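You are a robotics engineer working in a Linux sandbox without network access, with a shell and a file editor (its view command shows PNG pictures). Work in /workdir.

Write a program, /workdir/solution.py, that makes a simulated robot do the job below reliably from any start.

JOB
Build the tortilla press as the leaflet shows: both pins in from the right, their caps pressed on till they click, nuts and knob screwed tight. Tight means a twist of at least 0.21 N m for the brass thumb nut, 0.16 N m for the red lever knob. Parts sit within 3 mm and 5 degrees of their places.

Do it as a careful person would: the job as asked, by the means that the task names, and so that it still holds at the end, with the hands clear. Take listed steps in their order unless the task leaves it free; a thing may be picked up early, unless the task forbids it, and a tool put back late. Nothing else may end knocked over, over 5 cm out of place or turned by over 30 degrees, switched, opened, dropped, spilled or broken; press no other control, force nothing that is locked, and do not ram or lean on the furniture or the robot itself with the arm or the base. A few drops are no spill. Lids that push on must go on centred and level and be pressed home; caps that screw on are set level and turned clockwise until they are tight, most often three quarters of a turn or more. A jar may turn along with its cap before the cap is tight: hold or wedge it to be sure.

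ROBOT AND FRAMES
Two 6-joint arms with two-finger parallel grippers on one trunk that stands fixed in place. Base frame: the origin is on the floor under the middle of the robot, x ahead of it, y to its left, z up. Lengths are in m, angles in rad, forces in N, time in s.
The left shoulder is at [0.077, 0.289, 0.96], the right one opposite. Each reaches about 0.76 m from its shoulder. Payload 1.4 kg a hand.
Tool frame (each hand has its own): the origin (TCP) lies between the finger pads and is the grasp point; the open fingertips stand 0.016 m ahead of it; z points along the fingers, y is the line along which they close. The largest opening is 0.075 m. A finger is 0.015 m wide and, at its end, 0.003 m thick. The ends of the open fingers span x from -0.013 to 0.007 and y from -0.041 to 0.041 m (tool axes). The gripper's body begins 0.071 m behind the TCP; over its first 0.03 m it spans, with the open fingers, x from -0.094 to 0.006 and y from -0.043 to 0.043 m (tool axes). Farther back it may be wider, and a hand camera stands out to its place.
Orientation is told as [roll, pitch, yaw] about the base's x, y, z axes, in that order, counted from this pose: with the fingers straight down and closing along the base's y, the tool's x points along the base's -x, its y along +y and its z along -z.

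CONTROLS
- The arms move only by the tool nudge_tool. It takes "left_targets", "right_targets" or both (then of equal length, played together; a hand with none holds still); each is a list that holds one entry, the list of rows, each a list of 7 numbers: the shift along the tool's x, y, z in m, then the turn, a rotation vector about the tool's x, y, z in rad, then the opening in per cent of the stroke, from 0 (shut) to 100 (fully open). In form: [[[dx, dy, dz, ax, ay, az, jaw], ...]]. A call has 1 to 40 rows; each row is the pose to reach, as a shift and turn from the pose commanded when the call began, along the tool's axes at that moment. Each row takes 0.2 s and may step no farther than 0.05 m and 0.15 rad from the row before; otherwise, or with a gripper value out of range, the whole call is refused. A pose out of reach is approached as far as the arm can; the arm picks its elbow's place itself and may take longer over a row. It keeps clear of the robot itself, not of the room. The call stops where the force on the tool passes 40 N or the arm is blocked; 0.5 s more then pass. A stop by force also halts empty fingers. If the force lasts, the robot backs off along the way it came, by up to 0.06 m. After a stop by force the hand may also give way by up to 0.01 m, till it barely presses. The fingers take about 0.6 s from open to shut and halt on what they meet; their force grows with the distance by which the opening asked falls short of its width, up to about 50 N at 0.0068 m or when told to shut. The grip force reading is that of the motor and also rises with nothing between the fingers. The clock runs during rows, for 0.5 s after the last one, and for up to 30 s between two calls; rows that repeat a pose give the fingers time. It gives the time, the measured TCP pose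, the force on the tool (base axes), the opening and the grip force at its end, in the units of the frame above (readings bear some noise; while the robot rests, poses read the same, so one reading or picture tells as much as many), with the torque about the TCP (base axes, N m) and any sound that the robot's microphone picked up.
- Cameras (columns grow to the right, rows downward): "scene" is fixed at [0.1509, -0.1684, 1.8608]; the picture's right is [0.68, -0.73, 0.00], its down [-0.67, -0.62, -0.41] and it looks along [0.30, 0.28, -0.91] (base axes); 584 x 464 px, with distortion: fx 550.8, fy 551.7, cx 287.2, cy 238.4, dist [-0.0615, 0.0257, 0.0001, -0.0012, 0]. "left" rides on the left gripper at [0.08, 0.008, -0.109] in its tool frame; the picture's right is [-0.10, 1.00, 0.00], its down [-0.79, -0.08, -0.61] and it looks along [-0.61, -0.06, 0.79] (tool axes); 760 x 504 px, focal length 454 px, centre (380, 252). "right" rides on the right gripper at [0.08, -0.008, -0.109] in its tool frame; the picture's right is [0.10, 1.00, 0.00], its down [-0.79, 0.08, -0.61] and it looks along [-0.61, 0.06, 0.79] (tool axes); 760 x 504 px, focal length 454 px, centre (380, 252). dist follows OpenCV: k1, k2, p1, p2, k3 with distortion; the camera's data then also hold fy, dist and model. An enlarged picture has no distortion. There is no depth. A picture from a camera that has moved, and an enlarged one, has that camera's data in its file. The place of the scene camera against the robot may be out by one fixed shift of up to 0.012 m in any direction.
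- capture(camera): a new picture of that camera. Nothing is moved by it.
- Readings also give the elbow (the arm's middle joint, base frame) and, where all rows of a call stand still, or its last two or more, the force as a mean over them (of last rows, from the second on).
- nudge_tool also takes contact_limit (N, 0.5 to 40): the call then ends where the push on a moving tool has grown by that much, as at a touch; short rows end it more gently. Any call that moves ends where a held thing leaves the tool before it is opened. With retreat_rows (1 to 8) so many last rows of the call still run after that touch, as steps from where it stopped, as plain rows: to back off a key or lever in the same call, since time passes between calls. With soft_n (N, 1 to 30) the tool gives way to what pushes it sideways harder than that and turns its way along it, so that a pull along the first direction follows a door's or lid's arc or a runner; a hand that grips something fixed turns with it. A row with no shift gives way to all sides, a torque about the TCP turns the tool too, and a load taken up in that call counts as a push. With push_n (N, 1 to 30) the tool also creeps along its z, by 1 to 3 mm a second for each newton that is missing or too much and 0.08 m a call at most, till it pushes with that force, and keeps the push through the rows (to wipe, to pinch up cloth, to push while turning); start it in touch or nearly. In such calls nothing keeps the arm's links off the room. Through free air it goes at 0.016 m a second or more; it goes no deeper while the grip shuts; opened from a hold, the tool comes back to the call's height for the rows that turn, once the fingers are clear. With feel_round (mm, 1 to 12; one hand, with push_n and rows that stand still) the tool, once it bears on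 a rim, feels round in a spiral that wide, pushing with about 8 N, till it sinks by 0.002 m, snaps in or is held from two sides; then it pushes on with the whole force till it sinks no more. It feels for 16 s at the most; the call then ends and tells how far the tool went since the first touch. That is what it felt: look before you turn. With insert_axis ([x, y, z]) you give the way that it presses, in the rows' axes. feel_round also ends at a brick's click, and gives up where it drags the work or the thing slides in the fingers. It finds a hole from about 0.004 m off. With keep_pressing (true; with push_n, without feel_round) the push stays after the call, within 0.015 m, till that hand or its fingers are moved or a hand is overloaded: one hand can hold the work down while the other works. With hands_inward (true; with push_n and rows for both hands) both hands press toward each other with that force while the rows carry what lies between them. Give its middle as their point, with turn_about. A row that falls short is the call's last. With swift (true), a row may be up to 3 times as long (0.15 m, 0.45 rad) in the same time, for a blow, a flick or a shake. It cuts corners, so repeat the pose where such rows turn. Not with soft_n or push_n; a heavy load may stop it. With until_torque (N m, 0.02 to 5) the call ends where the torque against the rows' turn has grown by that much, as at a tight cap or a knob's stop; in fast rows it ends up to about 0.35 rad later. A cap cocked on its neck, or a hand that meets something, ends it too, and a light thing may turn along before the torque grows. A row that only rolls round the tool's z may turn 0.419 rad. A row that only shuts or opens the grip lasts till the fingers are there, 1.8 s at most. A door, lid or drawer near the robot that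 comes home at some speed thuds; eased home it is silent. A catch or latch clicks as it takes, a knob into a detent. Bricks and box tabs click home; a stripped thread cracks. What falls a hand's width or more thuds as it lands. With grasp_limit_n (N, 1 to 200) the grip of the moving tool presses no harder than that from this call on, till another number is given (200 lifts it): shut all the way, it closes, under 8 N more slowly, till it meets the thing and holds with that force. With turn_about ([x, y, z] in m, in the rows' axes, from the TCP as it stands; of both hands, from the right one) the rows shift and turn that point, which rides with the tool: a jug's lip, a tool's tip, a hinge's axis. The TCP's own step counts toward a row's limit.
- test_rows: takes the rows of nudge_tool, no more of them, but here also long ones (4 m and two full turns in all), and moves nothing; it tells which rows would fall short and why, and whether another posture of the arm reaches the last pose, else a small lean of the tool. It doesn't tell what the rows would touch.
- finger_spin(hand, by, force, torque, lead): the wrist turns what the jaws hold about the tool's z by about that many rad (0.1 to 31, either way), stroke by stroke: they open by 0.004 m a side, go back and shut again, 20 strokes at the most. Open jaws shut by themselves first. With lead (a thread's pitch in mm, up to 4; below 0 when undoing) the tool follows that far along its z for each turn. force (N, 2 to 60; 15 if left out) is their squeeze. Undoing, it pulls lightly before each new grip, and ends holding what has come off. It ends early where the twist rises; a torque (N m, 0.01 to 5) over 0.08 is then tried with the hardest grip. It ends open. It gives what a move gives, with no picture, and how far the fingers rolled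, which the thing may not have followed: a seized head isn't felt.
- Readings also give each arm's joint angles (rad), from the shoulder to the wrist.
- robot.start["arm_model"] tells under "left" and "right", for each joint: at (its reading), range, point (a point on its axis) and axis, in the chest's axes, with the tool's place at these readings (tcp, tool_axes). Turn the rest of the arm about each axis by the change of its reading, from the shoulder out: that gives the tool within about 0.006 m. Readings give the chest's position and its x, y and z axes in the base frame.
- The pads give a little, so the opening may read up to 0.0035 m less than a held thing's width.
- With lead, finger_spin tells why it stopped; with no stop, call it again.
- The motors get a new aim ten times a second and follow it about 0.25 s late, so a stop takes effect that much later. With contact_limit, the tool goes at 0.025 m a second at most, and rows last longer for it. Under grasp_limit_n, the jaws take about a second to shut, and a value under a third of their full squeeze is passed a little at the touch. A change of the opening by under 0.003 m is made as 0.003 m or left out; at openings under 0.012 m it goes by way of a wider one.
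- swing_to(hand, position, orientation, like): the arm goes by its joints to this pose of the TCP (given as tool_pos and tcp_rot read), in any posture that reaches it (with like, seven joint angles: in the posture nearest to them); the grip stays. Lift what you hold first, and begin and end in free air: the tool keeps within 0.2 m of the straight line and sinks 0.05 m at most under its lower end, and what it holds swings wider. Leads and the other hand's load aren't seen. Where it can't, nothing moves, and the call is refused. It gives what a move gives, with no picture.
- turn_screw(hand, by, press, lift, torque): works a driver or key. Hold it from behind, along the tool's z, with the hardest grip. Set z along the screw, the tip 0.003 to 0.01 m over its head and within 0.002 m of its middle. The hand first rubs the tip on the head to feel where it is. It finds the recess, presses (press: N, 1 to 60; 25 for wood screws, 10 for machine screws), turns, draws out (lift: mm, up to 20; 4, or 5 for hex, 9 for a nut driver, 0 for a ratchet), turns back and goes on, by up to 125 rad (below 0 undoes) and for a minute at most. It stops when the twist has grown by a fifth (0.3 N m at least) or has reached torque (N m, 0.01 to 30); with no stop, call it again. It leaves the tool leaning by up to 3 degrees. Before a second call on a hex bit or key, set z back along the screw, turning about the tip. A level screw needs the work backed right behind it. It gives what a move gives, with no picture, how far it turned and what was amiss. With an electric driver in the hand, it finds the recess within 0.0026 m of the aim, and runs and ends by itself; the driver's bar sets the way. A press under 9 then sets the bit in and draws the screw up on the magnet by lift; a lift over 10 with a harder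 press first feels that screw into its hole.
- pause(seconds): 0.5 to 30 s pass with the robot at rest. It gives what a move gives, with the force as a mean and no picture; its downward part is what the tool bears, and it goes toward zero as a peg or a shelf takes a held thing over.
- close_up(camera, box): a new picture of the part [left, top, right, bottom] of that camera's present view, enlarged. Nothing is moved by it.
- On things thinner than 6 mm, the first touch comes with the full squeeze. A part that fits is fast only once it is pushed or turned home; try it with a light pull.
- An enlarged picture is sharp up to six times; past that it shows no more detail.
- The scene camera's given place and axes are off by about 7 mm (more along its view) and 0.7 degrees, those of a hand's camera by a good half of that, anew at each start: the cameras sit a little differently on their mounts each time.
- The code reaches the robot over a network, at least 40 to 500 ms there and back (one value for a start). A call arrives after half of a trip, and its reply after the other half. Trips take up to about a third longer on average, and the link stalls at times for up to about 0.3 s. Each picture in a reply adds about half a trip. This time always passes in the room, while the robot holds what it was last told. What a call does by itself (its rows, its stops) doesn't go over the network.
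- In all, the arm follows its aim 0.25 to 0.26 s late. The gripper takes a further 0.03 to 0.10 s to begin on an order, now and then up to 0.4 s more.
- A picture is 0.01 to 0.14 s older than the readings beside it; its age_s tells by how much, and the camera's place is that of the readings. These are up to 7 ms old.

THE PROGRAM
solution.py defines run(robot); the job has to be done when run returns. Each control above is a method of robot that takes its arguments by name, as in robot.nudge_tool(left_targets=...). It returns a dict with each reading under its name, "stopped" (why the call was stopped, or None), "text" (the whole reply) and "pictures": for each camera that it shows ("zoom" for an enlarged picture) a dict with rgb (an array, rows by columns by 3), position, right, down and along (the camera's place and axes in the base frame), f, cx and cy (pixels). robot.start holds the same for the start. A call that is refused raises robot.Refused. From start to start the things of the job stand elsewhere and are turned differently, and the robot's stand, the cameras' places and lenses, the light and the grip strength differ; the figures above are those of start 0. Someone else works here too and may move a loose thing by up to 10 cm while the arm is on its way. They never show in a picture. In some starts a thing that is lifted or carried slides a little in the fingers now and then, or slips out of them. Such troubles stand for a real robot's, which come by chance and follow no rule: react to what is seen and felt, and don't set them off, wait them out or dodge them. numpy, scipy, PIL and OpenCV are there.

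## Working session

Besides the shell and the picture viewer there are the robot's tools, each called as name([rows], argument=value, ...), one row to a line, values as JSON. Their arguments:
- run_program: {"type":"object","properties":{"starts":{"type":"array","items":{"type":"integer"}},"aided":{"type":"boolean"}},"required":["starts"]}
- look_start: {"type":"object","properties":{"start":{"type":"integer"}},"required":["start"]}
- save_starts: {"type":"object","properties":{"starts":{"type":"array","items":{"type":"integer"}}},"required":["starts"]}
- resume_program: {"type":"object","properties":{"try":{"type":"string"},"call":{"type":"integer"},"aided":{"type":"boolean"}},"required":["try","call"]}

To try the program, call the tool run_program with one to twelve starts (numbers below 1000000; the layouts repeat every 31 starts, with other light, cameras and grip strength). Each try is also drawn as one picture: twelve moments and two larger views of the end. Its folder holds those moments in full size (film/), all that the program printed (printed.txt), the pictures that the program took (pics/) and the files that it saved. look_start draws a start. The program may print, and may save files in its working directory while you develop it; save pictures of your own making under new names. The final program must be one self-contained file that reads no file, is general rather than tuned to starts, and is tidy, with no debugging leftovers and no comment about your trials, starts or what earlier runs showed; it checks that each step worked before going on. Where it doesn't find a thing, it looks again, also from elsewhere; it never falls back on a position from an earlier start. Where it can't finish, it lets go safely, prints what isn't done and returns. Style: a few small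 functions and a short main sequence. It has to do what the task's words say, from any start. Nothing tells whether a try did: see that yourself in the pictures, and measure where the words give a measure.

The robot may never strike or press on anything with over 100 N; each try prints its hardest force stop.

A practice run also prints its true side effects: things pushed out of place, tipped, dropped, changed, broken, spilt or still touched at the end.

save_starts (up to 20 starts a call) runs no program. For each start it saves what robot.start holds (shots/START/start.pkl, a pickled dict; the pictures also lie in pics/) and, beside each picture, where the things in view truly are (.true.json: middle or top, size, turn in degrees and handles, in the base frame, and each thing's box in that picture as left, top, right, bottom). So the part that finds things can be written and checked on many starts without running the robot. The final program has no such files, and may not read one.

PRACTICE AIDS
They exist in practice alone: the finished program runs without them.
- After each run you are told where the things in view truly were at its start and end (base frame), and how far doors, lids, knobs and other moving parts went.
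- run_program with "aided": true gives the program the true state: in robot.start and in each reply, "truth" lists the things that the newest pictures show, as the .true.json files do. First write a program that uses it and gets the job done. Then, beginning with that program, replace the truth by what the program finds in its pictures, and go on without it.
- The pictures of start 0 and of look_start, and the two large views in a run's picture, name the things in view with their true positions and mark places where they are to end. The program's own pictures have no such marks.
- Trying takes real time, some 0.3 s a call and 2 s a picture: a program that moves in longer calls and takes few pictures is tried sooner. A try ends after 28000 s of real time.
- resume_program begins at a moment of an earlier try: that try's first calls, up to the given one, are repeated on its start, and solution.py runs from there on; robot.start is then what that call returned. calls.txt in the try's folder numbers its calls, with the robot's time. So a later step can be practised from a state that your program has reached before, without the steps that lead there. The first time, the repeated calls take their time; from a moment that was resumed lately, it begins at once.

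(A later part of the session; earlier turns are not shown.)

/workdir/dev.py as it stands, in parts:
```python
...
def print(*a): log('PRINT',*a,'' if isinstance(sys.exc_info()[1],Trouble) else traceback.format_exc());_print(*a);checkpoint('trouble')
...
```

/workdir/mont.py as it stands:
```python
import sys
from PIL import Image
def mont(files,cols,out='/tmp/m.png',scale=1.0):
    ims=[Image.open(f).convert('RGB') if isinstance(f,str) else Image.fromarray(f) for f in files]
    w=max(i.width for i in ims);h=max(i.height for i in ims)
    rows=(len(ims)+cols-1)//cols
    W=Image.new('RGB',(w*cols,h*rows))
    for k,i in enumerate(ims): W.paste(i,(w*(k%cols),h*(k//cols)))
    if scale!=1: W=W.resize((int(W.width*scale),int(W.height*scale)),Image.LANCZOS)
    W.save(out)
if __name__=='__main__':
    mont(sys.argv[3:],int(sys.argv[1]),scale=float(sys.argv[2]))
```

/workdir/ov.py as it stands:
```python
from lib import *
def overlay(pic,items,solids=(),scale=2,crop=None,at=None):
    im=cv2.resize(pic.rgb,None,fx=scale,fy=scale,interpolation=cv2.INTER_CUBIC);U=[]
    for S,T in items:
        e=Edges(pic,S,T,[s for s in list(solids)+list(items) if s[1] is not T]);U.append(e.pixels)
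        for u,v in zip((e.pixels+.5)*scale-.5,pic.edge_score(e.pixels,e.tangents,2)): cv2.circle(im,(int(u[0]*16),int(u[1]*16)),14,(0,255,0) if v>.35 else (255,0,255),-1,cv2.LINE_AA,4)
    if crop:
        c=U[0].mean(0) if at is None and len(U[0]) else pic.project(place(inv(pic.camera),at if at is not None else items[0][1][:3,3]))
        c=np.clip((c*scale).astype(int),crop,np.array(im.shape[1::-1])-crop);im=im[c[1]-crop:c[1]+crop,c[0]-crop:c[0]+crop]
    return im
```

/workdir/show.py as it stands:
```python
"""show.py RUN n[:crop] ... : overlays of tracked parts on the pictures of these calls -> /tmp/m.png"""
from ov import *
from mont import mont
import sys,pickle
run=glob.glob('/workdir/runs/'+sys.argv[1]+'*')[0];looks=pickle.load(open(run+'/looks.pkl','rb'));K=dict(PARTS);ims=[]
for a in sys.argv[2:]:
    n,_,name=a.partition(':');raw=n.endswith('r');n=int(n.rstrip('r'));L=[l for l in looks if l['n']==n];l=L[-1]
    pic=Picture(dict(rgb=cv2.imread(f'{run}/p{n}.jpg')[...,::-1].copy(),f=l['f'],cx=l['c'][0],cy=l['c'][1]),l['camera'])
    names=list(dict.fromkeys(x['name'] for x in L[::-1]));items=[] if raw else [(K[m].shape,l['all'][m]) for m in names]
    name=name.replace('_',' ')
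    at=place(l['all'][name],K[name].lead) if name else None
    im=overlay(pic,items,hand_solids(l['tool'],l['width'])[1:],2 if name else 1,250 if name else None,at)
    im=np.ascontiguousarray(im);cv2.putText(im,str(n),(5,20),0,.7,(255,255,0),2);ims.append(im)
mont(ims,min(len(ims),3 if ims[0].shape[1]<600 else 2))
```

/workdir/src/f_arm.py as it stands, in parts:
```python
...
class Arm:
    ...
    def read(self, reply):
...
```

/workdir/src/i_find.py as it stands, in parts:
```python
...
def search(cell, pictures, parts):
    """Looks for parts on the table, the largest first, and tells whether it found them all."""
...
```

View /workdir/runs/034_start56/film.png

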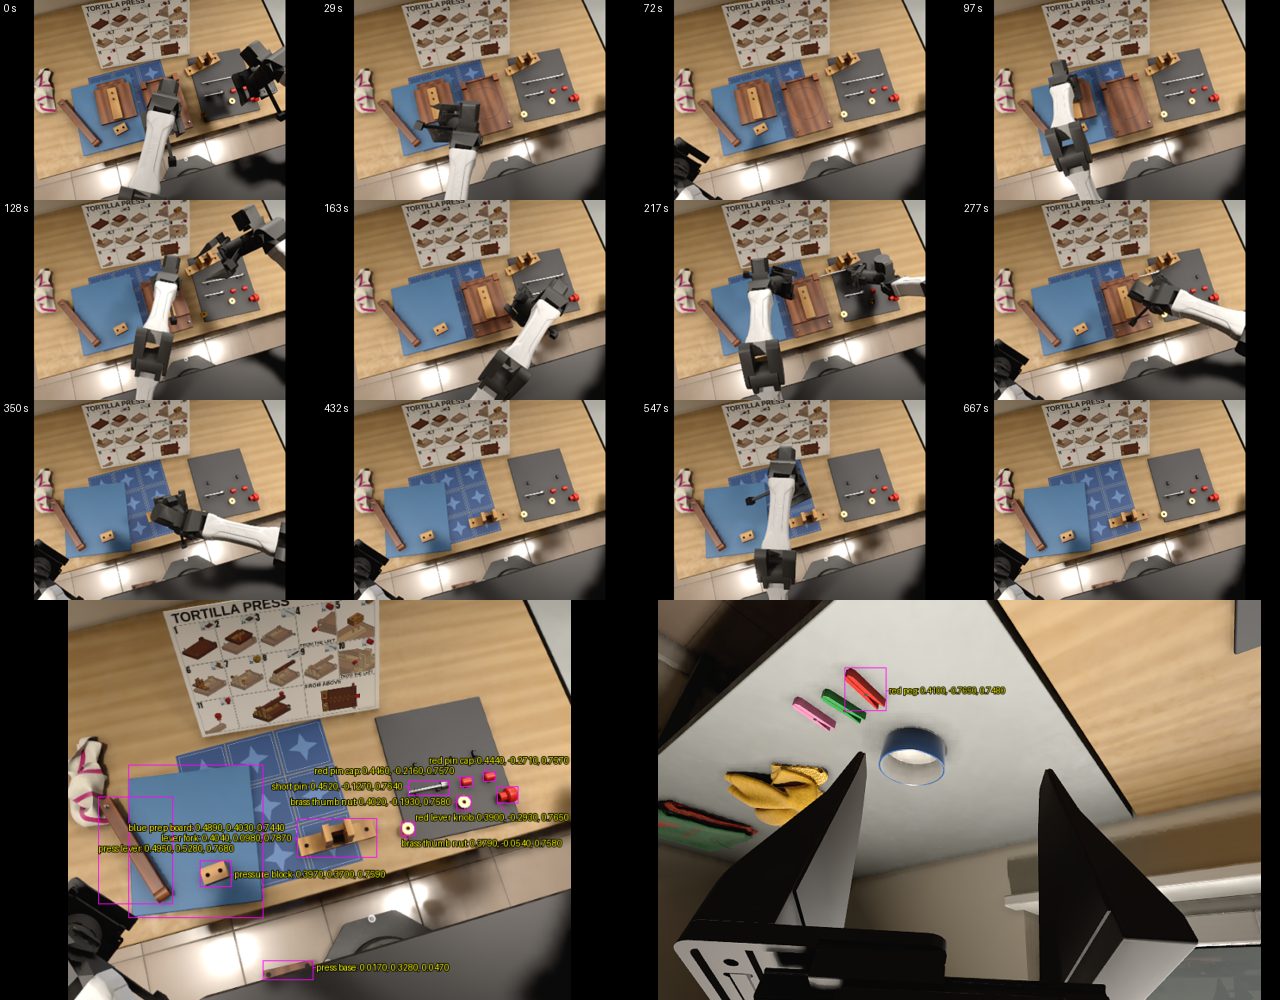

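```bash
cd /workdir && python show.py 034_start56 121 125 133 135 && cat > t_l.py <<'EOF'
import glob,re
rows=[]
for f in sorted(glob.glob('runs/03[034]_*/trace.txt')):
    L=open(f).read().splitlines()
    for i,l in enumerate(L):
        if '< fetch station' in l or ('> put_down' in l and '. nudge' in L[i-1]):
            j=i-1
            while '. nudge' not in L[j]: j-=1
            k=j
            while '> pick_up' not in L[k]: k-=1
            if j-k>60: continue
            m=re.search(r'F\[(.*?)\] T\[(.*?)\]',L[j]);F=eval(m[1]);T=eval(m[2])
            rows.append((F[2],sum(x*x for x in F)**.5,sum(x*x for x in T)**.5,f[5:17],L[j][:5],L[k].split('pick_up')[1]))
print(len(rows))
for key in (0,1,2):
    print([ (round(r[0],1),round(r[1],1),round(r[2],2),*r[3:]) for r in sorted(set(rows),key=lambda r:r[key]*(1 if key==0 else -1))[:7]])
EOF
python t_l.py
```

```text
557
[(-7.1, 7.6, 0.49, '034_start56/', ' 132 ', ' fork station(right)'), (-6.1, 6.2, 0.06, '034_start47/', ' 121 ', ' plate station(left)'), (-6.0, 6.0, 0.01, '033_start17/', '  58 ', ' plate station(left)'), (-5.9, 5.9, 0.06, '034_start102', '  34 ', ' plate station(left)'), (-5.9, 5.9, 0.04, '034_start30/', '  92 ', ' plate station(left)'), (-5.9, 5.9, 0.05, '034_start30/', '  37 ', ' plate station(left)'), (-5.8, 5.9, 0.03, '033_start18/', '  34 ', ' plate station(left)')]
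[(-7.1, 7.6, 0.49, '034_start56/', ' 132 ', ' fork station(right)'), (-6.1, 6.2, 0.06, '034_start47/', ' 121 ', ' plate station(left)'), (-6.0, 6.0, 0.01, '033_start17/', '  58 ', ' plate station(left)'), (-5.9, 5.9, 0.05, '034_start30/', '  37 ', ' plate station(left)'), (-5.9, 5.9, 0.06, '034_start102', '  34 ', ' plate station(left)'), (-5.9, 5.9, 0.04, '034_start30/', '  92 ', ' plate station(left)'), (-5.8, 5.9, 0.03, '033_start18/', '  34 ', ' plate station(left)')]
[(-7.1, 7.6, 0.49, '034_start56/', ' 132 ', ' fork station(right)'), (-2.1, 2.3, 0.1, '033_start25/', ' 863 ', ' lever station(left)'), (-1.9, 1.9, 0.1, '034_start47/', '1006 ', ' lever station(left)'), (-1.6, 1.6, 0.09, '030_start69/', ' 211 ', ' fork station(left)'), (-2.0, 2.3, 0.09, '030_start68/', ' 896 ', ' lever station(left)'), (-2.3, 2.5, 0.08, '034_start104', ' 984 ', ' lever station(left)'), (-1.9, 1.9, 0.08, '034_start30/', '1014 ', ' lever station(left)')]
```

View /tmp/m.png

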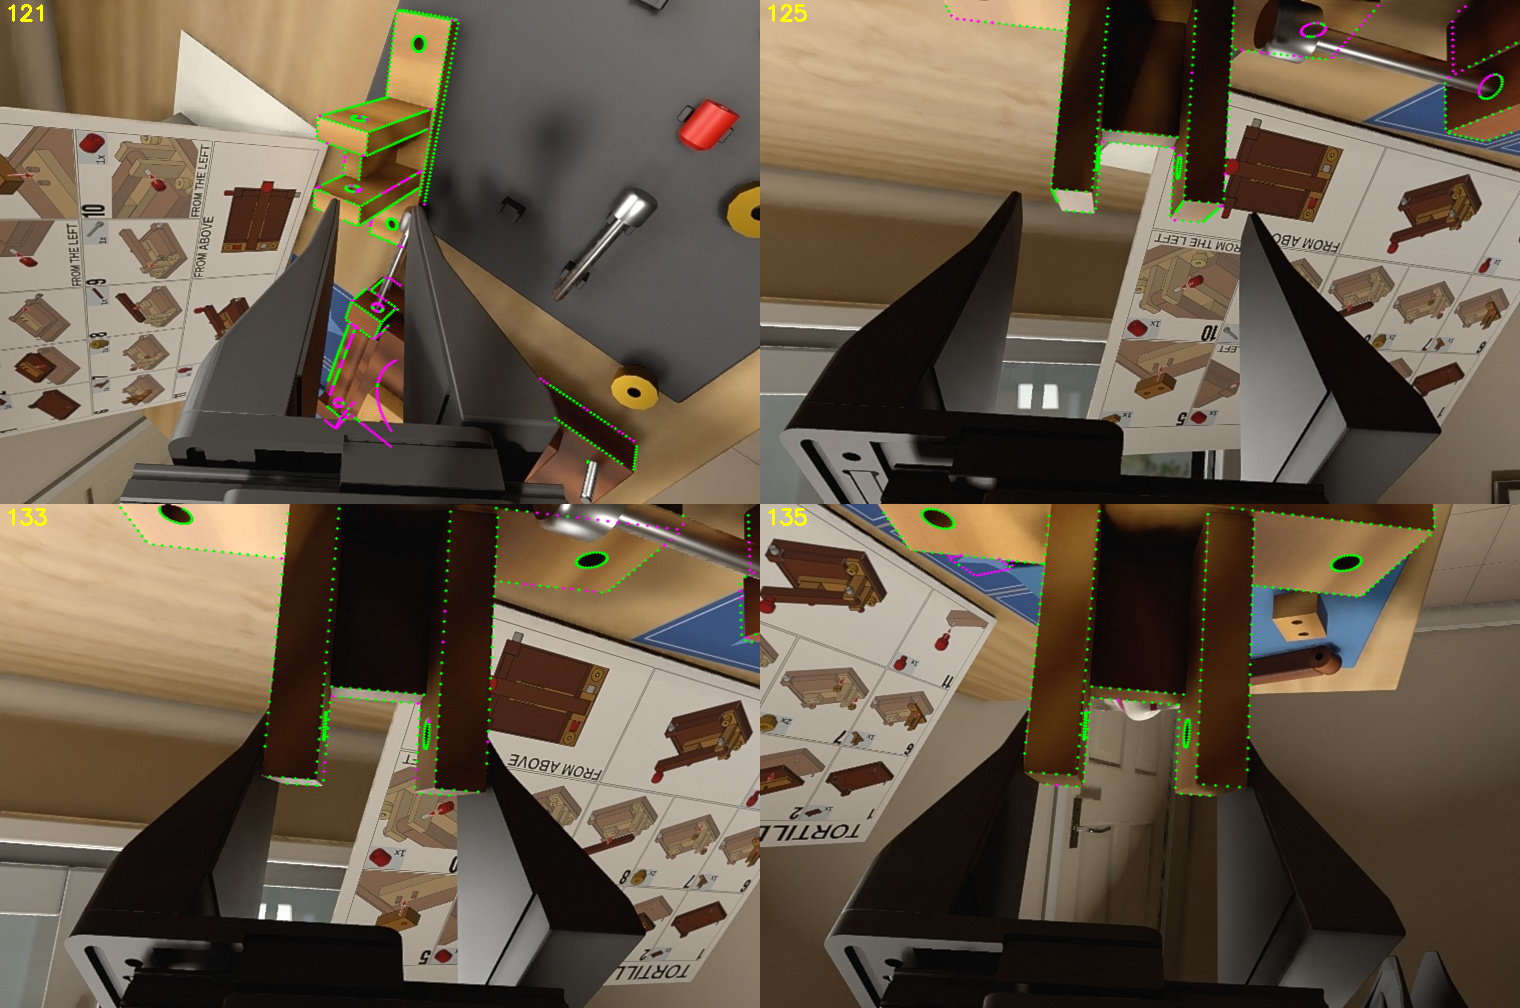

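```bash
cd /workdir && grep -H PRINT runs/034*/trace.txt | cut -c10-130; for s in 28 29 30 47 49 57 94 97 102 104 105; do ./sum.sh 034_start$s 2>/dev/null | tail -4; done; cat sum.sh tr.sh
```

```text
start102/trace.txt: 372  777.7  PRINT block: the left arm was stopped 
start102/trace.txt:1405 3539.0 PRINT calls 1405 time 3539.0 cpu 314 NoneType: None
start104/trace.txt: 745 1684.0  PRINT second nut: the second nut sits badly in the fingers 
start104/trace.txt:1019 2368.7  PRINT lever: the lever is not home 
start104/trace.txt:1475 3500.1 PRINT calls 1475 time 3500.1 cpu 352 NoneType: None
start105/trace.txt:1342 3750.5 PRINT calls 1342 time 3750.5 cpu 282 NoneType: None
start28/trace.txt: 206  493.4  PRINT first cap: the first cap sits badly in the fingers 
start28/trace.txt: 460 1125.1  PRINT first nut: the second nut could not be brought to another place 
start28/trace.txt: 478 1240.6  PRINT first nut: the second nut could not be brought to another place 
start28/trace.txt: 524 1440.4  PRINT first nut: the second nut could not be brought to another place 
start28/trace.txt: 542 1551.2  PRINT first nut: the second nut could not be brought to another place 
start28/trace.txt: 562 1679.6  PRINT first nut: the second nut could not be brought to another place 
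start28/trace.txt:1385 3982.4  PRINT knob: the left arm was stopped 
start28/trace.txt:1415 4107.5  PRINT knob: the knob is not where it was 
start28/trace.txt:1436 4181.0  PRINT knob: the knob is not where it was 
start28/trace.txt:1727 5198.4 PRINT calls 1727 time 5198.4 cpu 1007 NoneType: None
start29/trace.txt:1060 2575.2  PRINT knob: the right arm was stopped 
start29/trace.txt:1085 2688.8  PRINT knob: the knob is not where it was 
start29/trace.txt:1114 2785.6  PRINT knob: the fingers missed the knob 
start29/trace.txt:1165 3031.7  PRINT knob: the knob is not where it was 
start29/trace.txt:1203 3197.7  PRINT knob: the knob is not where it was 
start29/trace.txt:1222 3271.3  PRINT knob: the knob is not where it was 
start29/trace.txt:1265 3469.9  PRINT knob: the knob is not where it was 
start29/trace.txt:1291 3583.8  PRINT knob: the knob is not where it was 
start29/trace.txt:1543 4450.9 PRINT calls 1543 time 4450.9 cpu 499 NoneType: None
start30/trace.txt:  71  181.0  PRINT plate: the plate is not home 
start30/trace.txt:1127 3100.1  PRINT second cap: the fingers missed the second cap 
start30/trace.txt:1580 4022.9  PRINT second cap: the second cap does not go into its place 
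start30/trace.txt:1616 4137.4  PRINT second cap: no grasp brings the second cap to its place 
start30/trace.txt:1965 5198.0 PRINT calls 1965 time 5198.0 cpu 622 NoneType: None
start47/trace.txt:  99  206.1  PRINT plate: the plate is not home 
start47/trace.txt:1492 3716.7 PRINT calls 1492 time 3716.7 cpu 348 NoneType: None
start49/trace.txt:1494 4366.0 PRINT calls 1494 time 4366.0 cpu 399 NoneType: None
start56/trace.txt: 146  309.3  PRINT long pin: the fork finds nothing to rest on 
start56/trace.txt: 161  327.7  PRINT long pin: the fork finds nothing to rest on 
start56/trace.txt: 176  344.5  PRINT long pin: the fork finds nothing to rest on 
start56/trace.txt: 192  362.1  PRINT long pin: the fork finds nothing to rest on 
start56/trace.txt: 207  377.5  PRINT long pin: the fork finds nothing to rest on 
start56/trace.txt: 222  394.0  PRINT long pin: the fork finds nothing to rest on 
start56/trace.txt: 236  411.8  PRINT long pin: the fork finds nothing to rest on 
start56/trace.txt: 313  661.0  PRINT long pin: the base was not found 
start56/trace.txt: 313  661.0  PRINT long pin: 0-dimensional array given. Array must be at least two-dimensional Tracebac
start56/trace.txt: 313  661.0 PRINT Stopped: the long pin could not be fitted. Not done: long pin, first cap, block, fork
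start56/trace.txt: 314  666.7 PRINT calls 314 time 666.7 cpu 96 NoneType: None
start57/trace.txt: 102  294.1  PRINT long pin: the long pin is not where it was 
start57/trace.txt: 871 2487.3  PRINT second nut: the fingers have lost the second nut 
start57/trace.txt:1481 4103.1 PRINT calls 1481 time 4103.1 cpu 306 NoneType: None
start94/trace.txt: 196  561.5  PRINT long pin: the long pin could not be made out 
start94/trace.txt:1548 3988.3 PRINT calls 1548 time 3988.3 cpu 370 NoneType: None
start97/trace.txt:1240 3250.9 PRINT calls 1240 time 3250.9 cpu 241 NoneType: None
1726 5190.8 < verify [-0.3 -0.0 0.4] turn [-0.0 -0.1 -0.0] 
1727 5198.4 == checkpoint end
1727 5198.4 PRINT calls 1727 time 5198.4 Type: None
1727 5198.4 == checkpoint trouble
1541 4438.9 < verify [0.2 0.2 0.5] turn [-0.1 0.1 0.0] 
1543 4450.9 == checkpoint end
1543 4450.9 PRINT calls 1543 time 4450.9 Type: None
1543 4450.9 == checkpoint trouble
1964 5189.4 < verify [-0.2 -0.1 0.4] turn [0.0 -0.0 0.0] 
1965 5198.0 == checkpoint end
1965 5198.0 PRINT calls 1965 time 5198.0 Type: None
1965 5198.0 == checkpoint trouble
1491 3709.7 < verify [0.0 0.6 0.4] turn [-0.4 0.2 0.0] 
1492 3716.7 == checkpoint end
1492 3716.7 PRINT calls 1492 time 3716.7 Type: None
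1492 3716.7 == checkpoint trouble
1493 4358.9 < verify [0.3 0.2 0.4] turn [-0.3 0.2 0.0] 
1494 4366.0 == checkpoint end
1494 4366.0 PRINT calls 1494 time 4366.0 Type: None
1494 4366.0 == checkpoint trouble
1480 4094.4 < verify [0.1 0.4 0.7] turn [-0.5 0.3 0.0] 
1481 4103.1 == checkpoint end
1481 4103.1 PRINT calls 1481 time 4103.1 Type: None
1481 4103.1 == checkpoint trouble
1547 3979.7 < verify [-0.0 -0.5 0.7] turn [-0.0 0.0 0.0] 
1548 3988.3 == checkpoint end
1548 3988.3 PRINT calls 1548 time 3988.3 Type: None
1548 3988.3 == checkpoint trouble
1239 3243.0 < verify [-0.3 0.2 0.6] turn [-0.2 -0.0 -0.0] 
1240 3250.9 == checkpoint end
1240 3250.9 PRINT calls 1240 time 3250.9 Type: None
1240 3250.9 == checkpoint trouble
1404 3531.4 < verify [-0.4 0.1 0.5] turn [-0.0 -0.2 -0.0] 
1405 3539.0 == checkpoint end
1405 3539.0 PRINT calls 1405 time 3539.0 Type: None
1405 3539.0 == checkpoint trouble
1474 3492.9 < verify [-0.3 0.1 0.7] turn [0.0 -0.1 -0.0] 
1475 3500.1 == checkpoint end
1475 3500.1 PRINT calls 1475 time 3500.1 Type: None
1475 3500.1 == checkpoint trouble
1341 3741.9 < verify [-0.2 -0.2 0.6] turn [0.1 -0.2 0.0] 
1342 3750.5 == checkpoint end
1342 3750.5 PRINT calls 1342 time 3750.5 Type: None
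1342 3750.5 == checkpoint trouble
#!/bin/bash
# sum.sh RUN : short summary of a traced run
grep -E "PRINT|checkpoint|> do_step|< (stroke|drive|verify)|< recheck True|Error|heard|REFUSED|STOP|out of reach|> put_down" /workdir/runs/$1*/trace.txt | grep -v "checkpoint do_step" | sed 's/  */ /g; s/cpu [0-9]*//; s/\[ /[/g; s/offset //; s/ None//; s/seat of //' | sed -e 's/< stroke \([^ ]*\) \[[^]]* \([^ ]*\)\].*/S \1 \2/' | cut -c1-${W:-140} | awk '{ if ($3=="S") {printf "%.2f ",$4; s=1} else {if (s) print ""; s=0; print} }'
#!/bin/bash
# tr.sh RUN FROM TO [grep -v pattern]
awk -v a=$2 -v b=$3 '($1~/^[0-9]+$/ && $1>=a && $1<=b) || /^[A-Za-z<].*(Error|Trouble)/' /workdir/runs/$1*/trace.txt | grep -v -E "${4:-^$}" | sed -e 's/true tilt/t/; s/  */ /g; s/, /,/g; s/ cpu [0-9]*//; s/ None//; s/nudge //' | cut -c1-${W:-150}
```

```bash
cd /workdir && W=170 ./tr.sh 034_start29 1055 1330 'see . (base|plate|long|short|block|fork|lever|first|second)|> park|\. [lr] |settled|> recheck|< recheck False|checkpoint|way_round' | head -230
```

```text
1055 2565.9 . r 2 w50.1 g0.1 F[0.7,0.9,-0.5] T[-0.02,0.0,0.01] 
1056 2567.4 . r 4 w32.6 g53.1 F[0.27,0.94,0.62] T[-0.03,0.02,-0.02] 
1057 2568.7 . r 3 w32.6 g54.9 F[0.1,0.7,-0.8] T[0.0,0.02,0.02] 
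1058 2570.2 . r 4 w32.6 g53.9 F[-0.8,-0.6,-0.5] T[-0.02,0.02,0.0] 
1058 2570.2 < fetch station(right)
1058 2570.2 > carry station(right)
1059 2570.2 see r knob n104 sh0.74 m0.67 [-0.6 0.4 1.5] [ 0.6 -0.2 0.0] 
1060 2575.2 . r 35 w0.0 g37.9 F[0.6,0.5,0.5] T[-0.02,-0.03,0.0] STOP stopped in row 18 (right hand): the held thing left the tool; the commanded pose is now the measured 
1060 2575.2 < carry TROUBLE the right arm was stopped
1060 2575.2 < place_part TROUBLE the right arm was stopped
1060 2575.2 < screw_on TROUBLE the right arm was stopped
1060 2575.2 PRINT knob: the right arm was stopped 
1060 2575.2 > free_hands seat of knob
1060 2575.2 > locate base
1060 2575.2 > inspect base
1061 2576.2 . swing r w0.0 g37.5 F[-0.1,0.2,0.4] T[0.02,0.01,-0.02] 
1062 2583.7 . r 34 w0.0 g37.9 F[0.62,-0.19,0.42] T[-0.01,0.03,-0.01] 
1063 2585.2 . swing l w33.5 g0.1 F[0.1,-0.7,0.1] T[-0.01,0.03,0.01] 
1064 2590.1 . l 21 w33.5 g0.0 F[-0.38,0.28,0.42] T[0.02,0.02,0.02] 
1066 2599.1 . l 36 w33.5 g0.1 F[-0.64,1.3,-0.53] T[-0.03,-0.01,-0.03] 
1067 2599.1 < inspect True
1067 2599.1 > locate knob
1067 2599.1 > hunt knob
1068 2608.1 . l 38 w33.5 g0.1 F[0.27,-0.71,-0.08] T[0.02,-0.02,0.04] 
1069 2608.1 > search [] [knob]
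1069 2608.1 < search True
1069 2608.1 > inspect knob
1070 2618.3 . l 34 w33.5 g0.1 F[0.25,-0.44,0.21] T[0.01,0.02,-0.01] 
1071 2618.3 < recheck True
1071 2618.3 see l knob n106 sh0.70 m0.67 [-0.9 0.3 0.2] [ 0.4 1.2 -0.0] 
1072 2628.1 . l 34 w33.5 g0.1 F[-0.29,0.29,-0.21] T[-0.02,-0.03,-0.01] 
1073 2628.1 NOT l knob n128 sh0.46 m0.22 [-3.0 0.9 1.2] [ 0.1 0.4 -0.0] 
1074 2637.8 . l 34 w33.5 g0.0 F[-0.32,0.32,-0.16] T[-0.03,0.03,0.0] 
1075 2637.8 see l knob n107 sh0.69 m0.64 [ 1.4 -0.0 -0.6] [ 0.3 1.4 -0.0] 
1075 2637.8 < inspect True
1075 2637.8 < locate
1075 2637.8 > screw_on seat of knob
1075 2637.8 > place_part seat of knob
1075 2637.8 > fetch knob
1075 2637.8 > locate knob
1075 2637.8 > inspect knob
1076 2647.6 . l 36 w33.5 g0.2 F[-1.57,1.6,-0.04] T[0.01,-0.02,0.0] 
1077 2647.6 NOT l knob n140 sh0.58 m0.31 [ 2.3 0.6 -1.4] [ 0.6 0.4 -0.0] 
1078 2657.2 . l 28 w33.5 g0.0 F[0.56,-0.83,-0.33] T[0.01,0.0,0.03] 
1079 2657.2 see l knob n106 sh0.70 m0.55 [-1.4 -0.2 0.4] [ 0.0 1.3 -0.0] 
1080 2665.7 . l 28 w33.5 g0.1 F[-0.14,-0.5,0.3] T[0.03,-0.04,-0.01] 
1081 2665.7 see l knob n128 sh0.60 m0.45 [-8.6 -1.7 1.8] [-1.3 7.5 -0.0] 
1081 2665.7 < inspect True
1081 2665.7 < locate
1081 2665.7 > make_room knob [,,]
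1081 2665.7 > plan_fetch knob [station(left),station(right)]
1081 2665.7 < plan_fetch [[[station(right),station(right)],],[[station(left),station(left)],]]
1081 2665.7 < make_room [[[station(right),station(right)],],[[station(left),station(left)],]]
1081 2665.7 > pick_up knob station(right)
1081 2665.7 > take_hold right knob
1082 2680.0 . l 40 w33.5 g0.0 F[0.7,0.6,0.5] T[0.03,-0.01,0.0] 
1083 2681.6 . l 4 w33.5 g0.2 F[0.41,0.23,0.72] T[0.0,0.01,0.04] 
1084 2688.8 . r 32 w50.2 g0.1 F[0.14,-0.15,0.51] T[-0.07,0.0,0.0] 
1085 2688.8 NOT r knob n101 sh0.53 m0.26 [ 0.1 -0.0 -0.8] [-0.1 0.4 0.0] 
1085 2688.8 < take_hold TROUBLE the knob is not where it was
1085 2688.8 < pick_up TROUBLE the knob is not where it was
1085 2688.8 < fetch TROUBLE the knob is not where it was
1085 2688.8 < place_part TROUBLE the knob is not where it was
1085 2688.8 < screw_on TROUBLE the knob is not where it was
1085 2688.8 PRINT knob: the knob is not where it was 
1085 2688.8 > free_hands seat of knob
1085 2688.8 > let_go right lever
1086 2690.6 . r 2 w50.2 g0.1 F[-0.5,-0.3,0.4] T[-0.02,0.0,-0.02] 
1087 2692.1 . r 4 w50.2 g0.0 F[1.34,0.45,0.0] T[0.01,0.03,0.02] 
1088 2693.8 . r 5 w50.2 g0.0 F[-0.2,0.6,-0.1] T[0.0,0.0,0.03] 
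1088 2693.8 < free_hands offset [-131.7 -32.2 -76.7] turn [-150.5 44.0 64.7]
1088 2693.8 > locate base
1088 2693.8 > inspect base
1089 2700.6 . r 30 w50.2 g0.1 F[-0.03,0.08,-0.1] T[0.03,0.0,0.01] 
1090 2705.8 . l 19 w33.5 g0.1 F[0.43,0.38,0.74] T[0.03,0.0,-0.01] 
1092 2715.2 . l 37 w33.5 g0.1 F[0.35,0.48,-0.1] T[0.05,0.01,0.0] 
1093 2715.2 < inspect True
1093 2715.2 > locate knob
1093 2715.2 > inspect knob
1094 2725.0 . l 37 w33.5 g0.1 F[-0.3,1.28,0.16] T[0.02,-0.05,0.03] 
1095 2725.0 see l knob n140 sh0.53 m0.42 [ 0.4 1.0 -0.9] [-1.1 1.0 0.0] 
1096 2732.4 . l 19 w33.5 g0.1 F[-0.28,-0.44,0.06] T[0.0,-0.02,0.04] 
1097 2732.4 see l knob n101 sh0.55 m0.43 [-0.8 -0.0 0.4] [-0.2 0.2 -0.0] 
1097 2732.4 < inspect True
1097 2732.4 < locate
1097 2732.4 > screw_on seat of knob
1097 2732.4 > place_part seat of knob
1097 2732.4 > fetch knob
1097 2732.4 > locate knob
1097 2732.4 > inspect knob
1098 2738.7 . l 17 w33.5 g0.0 F[0.76,-0.78,0.14] T[-0.01,0.01,0.04] 
1099 2738.7 NOT l knob n138 sh0.49 m0.32 [-0.3 0.8 -0.5] [-0.0 0.1 0.0] 
1100 2747.5 . l 24 w33.5 g0.0 F[-1.69,0.98,0.34] T[0.0,-0.04,-0.01] 
1101 2747.5 see l knob n104 sh0.53 m0.50 [-0.2 -0.2 0.0] [-0.0 0.5 -0.0] 
1102 2756.7 . l 30 w33.5 g0.0 F[1.26,-0.77,0.09] T[-0.03,0.0,-0.01] 
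1103 2756.7 see l knob n132 sh0.55 m0.56 [ 1.3 0.5 -2.4] [-7.5 1.2 0.0] 
1103 2756.7 < inspect True
1103 2756.7 < locate
1103 2756.7 > make_room knob [,,]
1103 2756.7 > plan_fetch knob [station(left),station(right)]
1103 2756.7 < plan_fetch [[[station(right),station(right)],],[[station(left),station(left)],]]
1103 2756.7 < make_room [[[station(right),station(right)],],[[station(left),station(left)],]]
1103 2756.7 > pick_up knob station(right)
1103 2756.7 > take_hold right knob
1104 2768.1 . l 31 w33.5 g0.1 F[0.02,-0.59,-0.44] T[0.0,-0.02,0.01] 
1105 2775.5 . r 33 w50.2 g0.1 F[0.71,0.39,0.34] T[-0.05,-0.02,-0.02] 
1106 2775.5 see r knob n101 sh0.60 m0.60 [-1.3 -1.7 1.1] [-7.2 1.9 0.0] 
1107 2777.6 . r 3 w50.2 g0.1 F[0.0,-0.3,-0.1] T[-0.01,0.03,0.03] 
1108 2778.7 . r 2 w50.2 g0.0 F[-0.5,0.6,0.2] T[-0.03,0.04,-0.01] 
1109 2779.8 . r 2 w50.2 g0.0 F[-0.7,-0.3,-0.1] T[0.02,-0.01,0.02] 
1110 2779.8 see r knob n101 sh0.59 m0.56 [ 0.6 -0.7 0.1] [-0.8 0.2 0.0] 
1111 2781.5 . r 2 w50.2 g0.0 F[-2.3,-1.3,-1.0] T[0.01,-0.01,0.03] 
1112 2782.6 . r 2 w50.2 g0.2 F[0.9,0.5,0.7] T[0.0,0.0,0.0] 
1113 2784.1 . r 4 w0.0 g41.4 F[-0.38,-3.54,9.43] T[0.01,-0.03,0.02] 
1114 2785.6 . r 4 w50.4 g0.1 F[0.12,-0.01,-0.27] T[0.01,-0.01,0.03] 
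1114 2785.6 < take_hold TROUBLE the fingers missed the knob
1114 2785.6 < pick_up TROUBLE the fingers missed the knob
1114 2785.6 < fetch TROUBLE the fingers missed the knob
1114 2785.6 < place_part TROUBLE the fingers missed the knob
1114 2785.6 < screw_on TROUBLE the fingers missed the knob
1114 2785.6 PRINT knob: the fingers missed the knob 
1114 2785.6 > free_hands seat of knob
1114 2785.6 > let_go right lever
1115 2786.7 . r 2 w50.4 g0.1 F[1.1,0.6,-0.6] T[0.01,0.01,0.02] 
1116 2788.2 . r 4 w50.4 g0.0 F[-0.7,-0.66,-0.03] T[0.01,0.0,-0.04] 
1117 2789.9 . r 5 w50.4 g0.1 F[1.8,1.3,-0.6] T[0.04,-0.01,-0.05] 
1117 2789.9 > locate base
1117 2789.9 > inspect base
1118 2797.3 . r 33 w50.4 g0.1 F[0.49,-0.7,0.61] T[0.01,0.0,0.03] 
1119 2803.3 . l 23 w33.5 g0.0 F[0.52,0.19,0.7] T[0.0,0.0,-0.03] 
1121 2813.3 . l 40 w33.5 g0.0 F[-1.7,-0.93,-0.17] T[0.0,0.0,-0.03] 
1122 2813.3 < inspect True
1122 2813.3 > locate knob
1122 2813.3 > hunt knob
1123 2819.2 . l 21 w33.5 g0.1 F[0.94,-0.58,0.13] T[-0.01,0.02,-0.03] 
1124 2819.2 > search [] [knob]
1124 2819.2 < search True
1124 2819.2 > inspect knob
1125 2829.5 . l 34 w33.5 g0.1 F[0.34,0.17,0.61] T[0.0,0.02,-0.01] 
1126 2829.5 NOT l knob n106 sh0.64 m0.22 [ 0.2 3.4 -13.9] [-1.7 0.4 -0.0] 
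1127 2839.4 . l 33 w33.5 g0.0 F[0.21,-0.31,-0.08] T[-0.01,0.01,0.02] 
1128 2839.4 see l knob n46 sh0.61 m0.50 [ 6.6 12.2 -10.7] [ 5.7 -6.6 -0.0] 
1129 2850.5 . l 37 w33.5 g0.0 F[-0.34,0.49,0.58] T[0.02,0.02,-0.01] 
1130 2850.5 NOT l knob n107 sh0.53 m0.27 [-2.8 -0.9 7.7] [1.0 0.4 0.0] 
1131 2861.5 . l 37 w33.5 g0.0 F[0.07,-0.28,-0.09] T[-0.02,0.02,0.03] 
1132 2861.5 see l knob n37 sh0.67 m0.60 [-0.8 0.7 -0.1] [ 1.1 1.2 -0.0] 
1132 2861.5 < inspect True
1132 2861.5 < locate
1132 2861.5 > screw_on seat of knob
1132 2861.5 > place_part seat of knob
1132 2861.5 > fetch knob
1132 2861.5 > locate knob
1132 2861.5 > inspect knob
1133 2871.1 . l 31 w33.5 g0.0 F[0.22,0.14,0.6] T[0.01,-0.01,0.03] 
1134 2871.1 < recheck True
1134 2871.1 see l knob n51 sh0.68 m0.58 [ 1.7 2.1 -6.2] [ 1.5 -1.8 -0.0] 
1135 2881.3 . l 33 w33.5 g0.0 F[0.34,-0.19,0.25] T[-0.03,-0.05,-0.01] 
1136 2881.3 < recheck True
1136 2881.3 NOT l knob n47 sh0.58 m0.23 [-1.1 -2.8 -1.4] [-4.6 -0.8 -0.0] 
1137 2891.4 . l 31 w33.5 g0.0 F[-0.25,0.45,0.59] T[0.0,0.04,0.0] 
1138 2891.4 NOT l knob n91 sh0.64 m0.36 [14.0 -2.8 -7.2] [10.9 1.8 0.0] 
1139 2902.0 . l 34 w33.5 g0.1 F[0.19,0.11,0.19] T[0.02,0.01,0.02] 
1140 2902.0 see l knob n43 sh0.64 m0.55 [ 0.7 -2.2 4.8] [-5.0 -1.3 0.0] 
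1141 2911.7 . l 31 w33.5 g0.1 F[-1.0,1.42,0.03] T[-0.01,0.03,0.02] 
1142 2911.7 NOT l knob n107 sh0.58 m0.19 [-0.0 1.3 -2.2] [0.9 0.5 0.0] 
1142 2911.7 < inspect False
1142 2911.7 > hunt knob
1143 2921.2 . l 35 w33.5 g0.1 F[0.77,-1.18,0.05] T[0.01,0.01,0.04] 
1144 2921.2 > search [] [knob]
1144 2921.2 < search True
1144 2921.2 > inspect knob
1145 2932.7 . l 40 w33.5 g0.1 F[-0.74,0.81,0.2] T[0.0,0.04,-0.02] 
1146 2932.7 < recheck True
1146 2932.7 see l knob n106 sh0.70 m0.61 [-0.2 0.1 0.1] [ 0.1 0.0 -0.0] 
1147 2942.3 . l 32 w33.5 g0.0 F[1.69,-0.98,0.2] T[0.03,-0.01,0.02] 
1148 2942.3 < recheck True
1148 2942.3 see l knob n54 sh0.63 m0.55 [ 0.1 -0.1 -0.0] [-0.2 -0.2 -0.0] 
1149 2952.8 . l 35 w33.5 g0.0 F[0.16,-0.73,0.36] T[-0.02,0.05,-0.01] 
1150 2952.8 < recheck True
1150 2952.8 see l knob n59 sh0.57 m0.37 [1.7 1.1 9.0] [ 2.6 -3.0 0.0] 
1151 2963.1 . l 34 w33.5 g0.0 F[-0.16,0.07,-0.21] T[0.0,-0.02,0.03] 
1152 2963.1 < recheck True
1152 2963.1 see l knob n45 sh0.65 m0.58 [-3.1 -0.6 -3.1] [-0.8 4.4 0.0] 
1153 2972.7 . l 30 w33.5 g0.1 F[0.14,0.18,1.0] T[0.0,0.0,0.0] 
1154 2972.7 < recheck True
1154 2972.7 see l knob n68 sh0.62 m0.39 [ 0.2 0.2 -0.4] [ 0.1 -0.8 -0.0] 
1155 2983.1 . l 35 w33.5 g0.1 F[0.02,-0.3,-0.33] T[-0.02,0.0,-0.01] 
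1156 2983.1 < recheck True
1156 2983.1 see l knob n47 sh0.60 m0.50 [ 3.1 -3.8 -3.3] [-4.1 -5.3 0.0] 
1157 2992.8 . l 30 w33.5 g0.1 F[-0.08,0.09,0.25] T[-0.01,0.04,-0.01] 
1158 2992.8 < recheck True
1158 2992.8 see l knob n107 sh0.70 m0.44 [-0.9 0.2 0.2] [0.3 1.1 0.0] 
1159 3002.5 . l 32 w33.5 g0.0 F[-1.53,1.0,0.18] T[-0.01,-0.01,0.04] 
1160 3002.5 NOT l knob n119 sh0.44 m0.17 [-2.5 0.2 1.8] [0.2 1.0 0.0] 
1161 3013.2 . l 36 w33.5 g0.0 F[0.92,-0.65,-0.62] T[0.02,0.02,-0.03] 
1162 3013.2 see l knob n131 sh0.55 m0.47 [ 0.4 -0.6 1.2] [-0.2 -1.0 -0.0] 
1162 3013.2 < inspect True
1162 3013.2 < locate
1162 3013.2 > make_room knob [,,]
1162 3013.2 > plan_fetch knob [station(left),station(right)]
1162 3013.2 < plan_fetch [[[station(right),station(right)],],[[station(right),station(right)],]]
1162 3013.2 < make_room [[[station(right),station(right)],],[[station(right),station(right)],]]
1162 3013.2 > pick_up knob station(right)
1162 3013.2 > take_hold right knob
1163 3024.4 . l 30 w33.5 g0.0 F[0.98,0.44,0.64] T[-0.01,-0.03,0.05] 
1164 3031.7 . r 32 w50.4 g0.0 F[-0.4,-0.42,0.72] T[0.0,0.02,-0.02] 
1165 3031.7 NOT r knob n101 sh0.52 m0.31 [ 0.6 -0.3 -0.1] [0.1 0.5 0.0] 
1165 3031.7 < take_hold TROUBLE the knob is not where it was
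1165 3031.7 < pick_up TROUBLE the knob is not where it was
1165 3031.7 < fetch TROUBLE the knob is not where it was
1165 3031.7 < place_part TROUBLE the knob is not where it was
1165 3031.7 < screw_on TROUBLE the knob is not where it was
1165 3031.7 PRINT knob: the knob is not where it was 
1165 3031.7 > free_hands seat of knob
1165 3031.7 > let_go right lever
1166 3033.5 . r 2 w50.4 g0.0 F[0.0,0.0,-0.1] T[-0.02,-0.03,0.0] 
1167 3035.0 . r 4 w50.4 g0.0 F[-1.42,-0.54,0.16] T[-0.03,0.01,0.01] 
1168 3036.7 . r 5 w50.4 g0.0 F[1.4,0.6,0.7] T[0.02,0.01,0.02] 
1168 3036.7 < free_hands offset [ 10.0 -132.4 -83.2] turn [138.5 50.0 -72.9]
1168 3036.7 > locate base
1168 3036.7 > inspect base
1169 3043.5 . r 30 w50.4 g0.1 F[0.48,-0.1,0.2] T[-0.02,-0.01,0.02] 
1170 3049.7 . l 24 w33.5 g0.1 F[-0.68,-0.01,-0.18] T[-0.02,-0.01,-0.03] 
1172 3056.8 . l 26 w33.5 g0.0 F[-0.59,0.72,-0.91] T[-0.01,0.01,-0.01] 
1173 3056.8 < inspect True
1173 3056.8 > locate knob
1173 3056.8 > inspect knob
1174 3066.5 . l 38 w33.5 g0.2 F[-0.43,0.21,0.37] T[-0.03,0.04,-0.01] 
1175 3066.5 NOT l knob n139 sh0.45 m0.26 [-0.7 1.5 -0.0] [0.5 2.2 0.0] 
1176 3076.4 . l 31 w33.5 g0.0 F[0.12,0.25,0.15] T[-0.01,0.03,0.0] 
```

```bash
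cd /workdir && W=150 ./tr.sh 034_start29 1176 1345 'see . (base|plate|long|short|block|fork|lever|first|second)|> park|nudge|settled|> recheck|< recheck False|checkpoint|way_round|TROUBLE|locate|plan_fetch|make_room' | head -120; python show2.py 034_start29 1071:knob 1073:knob 1075:knob 1085:knob 1110:knob 1126:knob 1132:knob 1146:knob 1165:knob; cat show2.py | head -30
```

```text
1177 3076.4 see l knob n107 sh0.69 m0.51 [-1.4 -4.7 -0.0] [-11.0 1.5 0.0] 
1179 3085.9 NOT l knob n128 sh0.47 m0.27 [-2.2 1.1 1.9] [ 2.7 2.0 -0.0] 
1181 3096.3 see l knob n106 sh0.70 m0.53 [ 0.3 0.7 -0.5] [ 0.5 -0.1 0.0] 
1181 3096.3 < inspect True
1181 3096.3 > screw_on seat of knob
1181 3096.3 > place_part seat of knob
1181 3096.3 > fetch knob
1181 3096.3 > inspect knob
1183 3104.8 NOT l knob n136 sh0.51 m0.20 [ 0.6 -0.2 -0.8] [0.4 0.4 0.0] 
1185 3114.4 see l knob n106 sh0.73 m0.60 [ 0.2 -4.2 0.1] [-8.8 1.5 0.0] 
1187 3123.5 < recheck True
1187 3123.5 see l knob n41 sh0.64 m0.68 [-0.8 -0.4 -0.3] [-0.1 0.9 -0.0] 
1189 3133.2 NOT l knob n105 sh0.62 m0.18 [ 0.3 -2.1 0.3] [-3.0 -0.4 0.0] 
1191 3144.0 NOT l knob n48 sh0.50 m0.17 [-0.4 -0.8 0.3] [-0.3 1.0 0.0] 
1191 3144.0 < inspect False
1191 3144.0 > hunt knob
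1193 3148.6 > search [] [knob]
1193 3148.6 < search True
1193 3148.6 > inspect knob
1195 3157.2 NOT l knob n105 sh0.58 m0.25 [ -9.3 10.7 -26.5] [-3.7 1.9 0.0] 
1197 3165.9 see l knob n47 sh0.61 m0.56 [ 1.7 2.2 -20.0] [-3.7 -0.3 0.0] 
1199 3176.3 NOT l knob n105 sh0.59 m0.17 [-1.1 3.8 9.3] [ 4.1 -1.6 0.0] 
1201 3186.5 see l knob n58 sh0.66 m0.62 [-0.0 0.2 -0.6] [-0.1 0.0 -0.0] 
1201 3186.5 < inspect True
1201 3186.5 > pick_up knob station(left)
1201 3186.5 > take_hold left knob
1203 3197.7 NOT l knob n104 sh0.57 m0.25 [ 0.3 -1.7 3.7] [0.2 0.6 0.0] 
1203 3197.7 PRINT knob: the knob is not where it was 
1203 3197.7 > free_hands seat of knob
1203 3197.7 > let_go left lever
1206 3202.7 < free_hands offset [ -95.0 -108.3 -121.3] turn [ -3.4 0.4 124.8]
1206 3202.7 > inspect base
1210 3221.4 < inspect True
1210 3221.4 > inspect knob
1212 3229.2 < recheck True
1212 3229.2 see l knob n106 sh0.71 m0.58 [-0.2 0.0 0.1] [0.1 0.0 0.0] 
1214 3238.1 see l knob n128 sh0.59 m0.43 [-11.7 0.4 3.1] [ 0.2 7.9 -0.0] 
1214 3238.1 < inspect True
1214 3238.1 > screw_on seat of knob
1214 3238.1 > place_part seat of knob
1214 3238.1 > fetch knob
1214 3238.1 > inspect knob
1216 3243.7 see l knob n141 sh0.55 m0.42 [-0.5 -0.5 -1.3] [-0.2 -0.1 0.0] 
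1218 3249.7 see l knob n108 sh0.53 m0.43 [ 0.2 -0.4 -0.1] [ 0.0 0.9 -0.0] 
1218 3249.7 < inspect True
1218 3249.7 > pick_up knob station(right)
1218 3249.7 > take_hold right knob
1222 3271.3 NOT r knob n101 sh0.52 m0.23 [ 0.0 -0.1 0.0] [ 0.1 -0.1 -0.0] 
1222 3271.3 PRINT knob: the knob is not where it was 
1222 3271.3 > free_hands seat of knob
1222 3271.3 > let_go right lever
1225 3276.2 < free_hands offset [ -70.6 -119.0 -75.2] turn [-164.9 0.5 70.6]
1225 3276.2 > inspect base
1230 3295.4 < inspect True
1230 3295.4 > inspect knob
1232 3302.1 NOT l knob n140 sh0.49 m0.31 [-0.0 -0.3 -0.3] [-0.0 0.3 0.0] 
1234 3311.1 NOT l knob n119 sh0.50 m0.25 [ 0.7 0.1 -0.8] [-0.1 0.4 -0.0] 
1236 3319.4 NOT l knob n135 sh0.55 m0.26 [ 0.7 -0.1 -0.5] [-0.1 0.4 0.0] 
1238 3330.3 see l knob n118 sh0.52 m0.37 [ 0.1 -0.4 0.0] [-0.1 0.1 -0.0] 
1240 3340.7 NOT l knob n141 sh0.55 m0.27 [-0.1 -0.2 0.1] [ 0.0 -0.1 0.0] 
1240 3340.7 < inspect False
1240 3340.7 > hunt knob
1242 3351.2 > search [] [knob]
1242 3351.2 < search True
1242 3351.2 > inspect knob
1244 3358.0 see l knob n60 sh0.61 m0.52 [ 4.0 6.6 -9.6] [-3.2 -5.6 0.0] 
1246 3368.0 < recheck True
1246 3368.0 see l knob n53 sh0.69 m0.41 [ 0.1 2.5 -7.3] [ 0.1 -2.2 -0.0] 
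1248 3379.0 < recheck True
1248 3379.0 see l knob n62 sh0.67 m0.59 [-0.5 0.8 1.1] [ 3.2 -1.3 -0.0] 
1250 3389.9 < recheck True
1250 3389.9 see l knob n54 sh0.61 m0.49 [-0.3 -1.9 -5.0] [-3.7 3.8 0.0] 
1252 3400.1 < recheck True
1252 3400.1 see l knob n48 sh0.58 m0.63 [ 3.4 0.2 -3.6] [-1.3 -2.0 0.0] 
1254 3411.4 NOT l knob n106 sh0.53 m0.27 [ 1.4 -0.5 3.8] [-0.2 -0.4 0.0] 
1256 3423.0 see l knob n46 sh0.71 m0.76 [-1.3 1.6 -1.8] [1.9 1.3 0.0] 
1256 3423.0 < inspect True
1256 3423.0 > screw_on seat of knob
1256 3423.0 > place_part seat of knob
1256 3423.0 > fetch knob
1256 3423.0 > inspect knob
1258 3431.6 < recheck True
1258 3431.6 see l knob n106 sh0.72 m0.45 [-0.1 0.0 0.0] [-0.1 -0.1 0.0] 
1260 3440.2 NOT l knob n137 sh0.51 m0.30 [ 6.8 -1.9 -2.9] [-0.2 -1.2 -0.0] 
1262 3450.5 see l knob n106 sh0.62 m0.33 [ 5.3 -1.2 -1.9] [-0.4 1.6 0.0] 
1262 3450.5 < inspect True
1262 3450.5 > pick_up knob station(right)
1262 3450.5 > take_hold right knob
1265 3469.9 NOT r knob n105 sh0.47 m0.27 [ 0.7 -0.2 -0.6] [-0.3 0.1 0.0] 
1265 3469.9 PRINT knob: the knob is not where it was 
1265 3469.9 > free_hands seat of knob
1265 3469.9 > let_go right lever
1268 3474.8 < free_hands offset [-72.0 108.2 -86.6] turn [-69.2 99.9 42.9]
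1268 3474.8 > inspect base
1273 3495.3 < inspect True
1273 3495.3 > inspect knob
1275 3504.8 see l knob n142 sh0.51 m0.34 [ 0.2 -0.4 0.4] [-0.5 -0.2 0.0] 
1277 3511.8 NOT l knob n109 sh0.39 m0.28 [ 1.5 -0.8 -1.1] [-0.2 -0.3 -0.0] 
1279 3521.8 see l knob n104 sh0.58 m0.34 [-0.4 0.2 -0.5] [-0.2 0.3 0.0] 
1279 3521.8 < inspect True
1279 3521.8 > screw_on seat of knob
1279 3521.8 > place_part seat of knob
1279 3521.8 > fetch knob
1279 3521.8 > inspect knob
1282 3534.3 NOT l knob n140 sh0.50 m0.29 [ 1.0 -0.6 0.4] [-0.0 0.1 -0.0] 
1284 3545.5 see l knob n103 sh0.62 m0.36 [ 0.0 -0.2 -0.3] [ 0.4 0.3 -0.0] 
1286 3554.8 NOT l knob n133 sh0.48 m0.23 [ 0.1 -0.1 -0.5] [ 0.0 -0.1 -0.0] 
1288 3564.1 see l knob n107 sh0.64 m0.47 [ 0.2 -0.6 0.2] [ 0.1 0.0 -0.0] 
1288 3564.1 < inspect True
1288 3564.1 > pick_up knob station(right)
1288 3564.1 > take_hold right knob
1291 3583.8 NOT r knob n101 sh0.49 m0.26 [ 0.0 0.1 -0.2] [-0.1 -0.2 0.0] 
1291 3583.8 PRINT knob: the knob is not where it was 
1291 3583.8 > free_hands seat of knob
1291 3583.8 > let_go right lever
1294 3588.8 < free_hands offset [ -76.0 -105.6 -86.2] turn [153.0 -0.0 -94.1]
1294 3588.8 > inspect base
1299 3611.8 < inspect True
1299 3611.8 > inspect knob
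1301 3620.6 NOT l knob n143 sh0.45 m0.21 [ 0.5 0.2 -1.8] [-0.0 0.2 -0.0] 
"""show2.py RUN n:part ... : like show.py but centred on the part's origin"""
import sys
s=open('/workdir/show.py').read().replace("K[name].lead)","np.zeros(3))")
exec(s)
```

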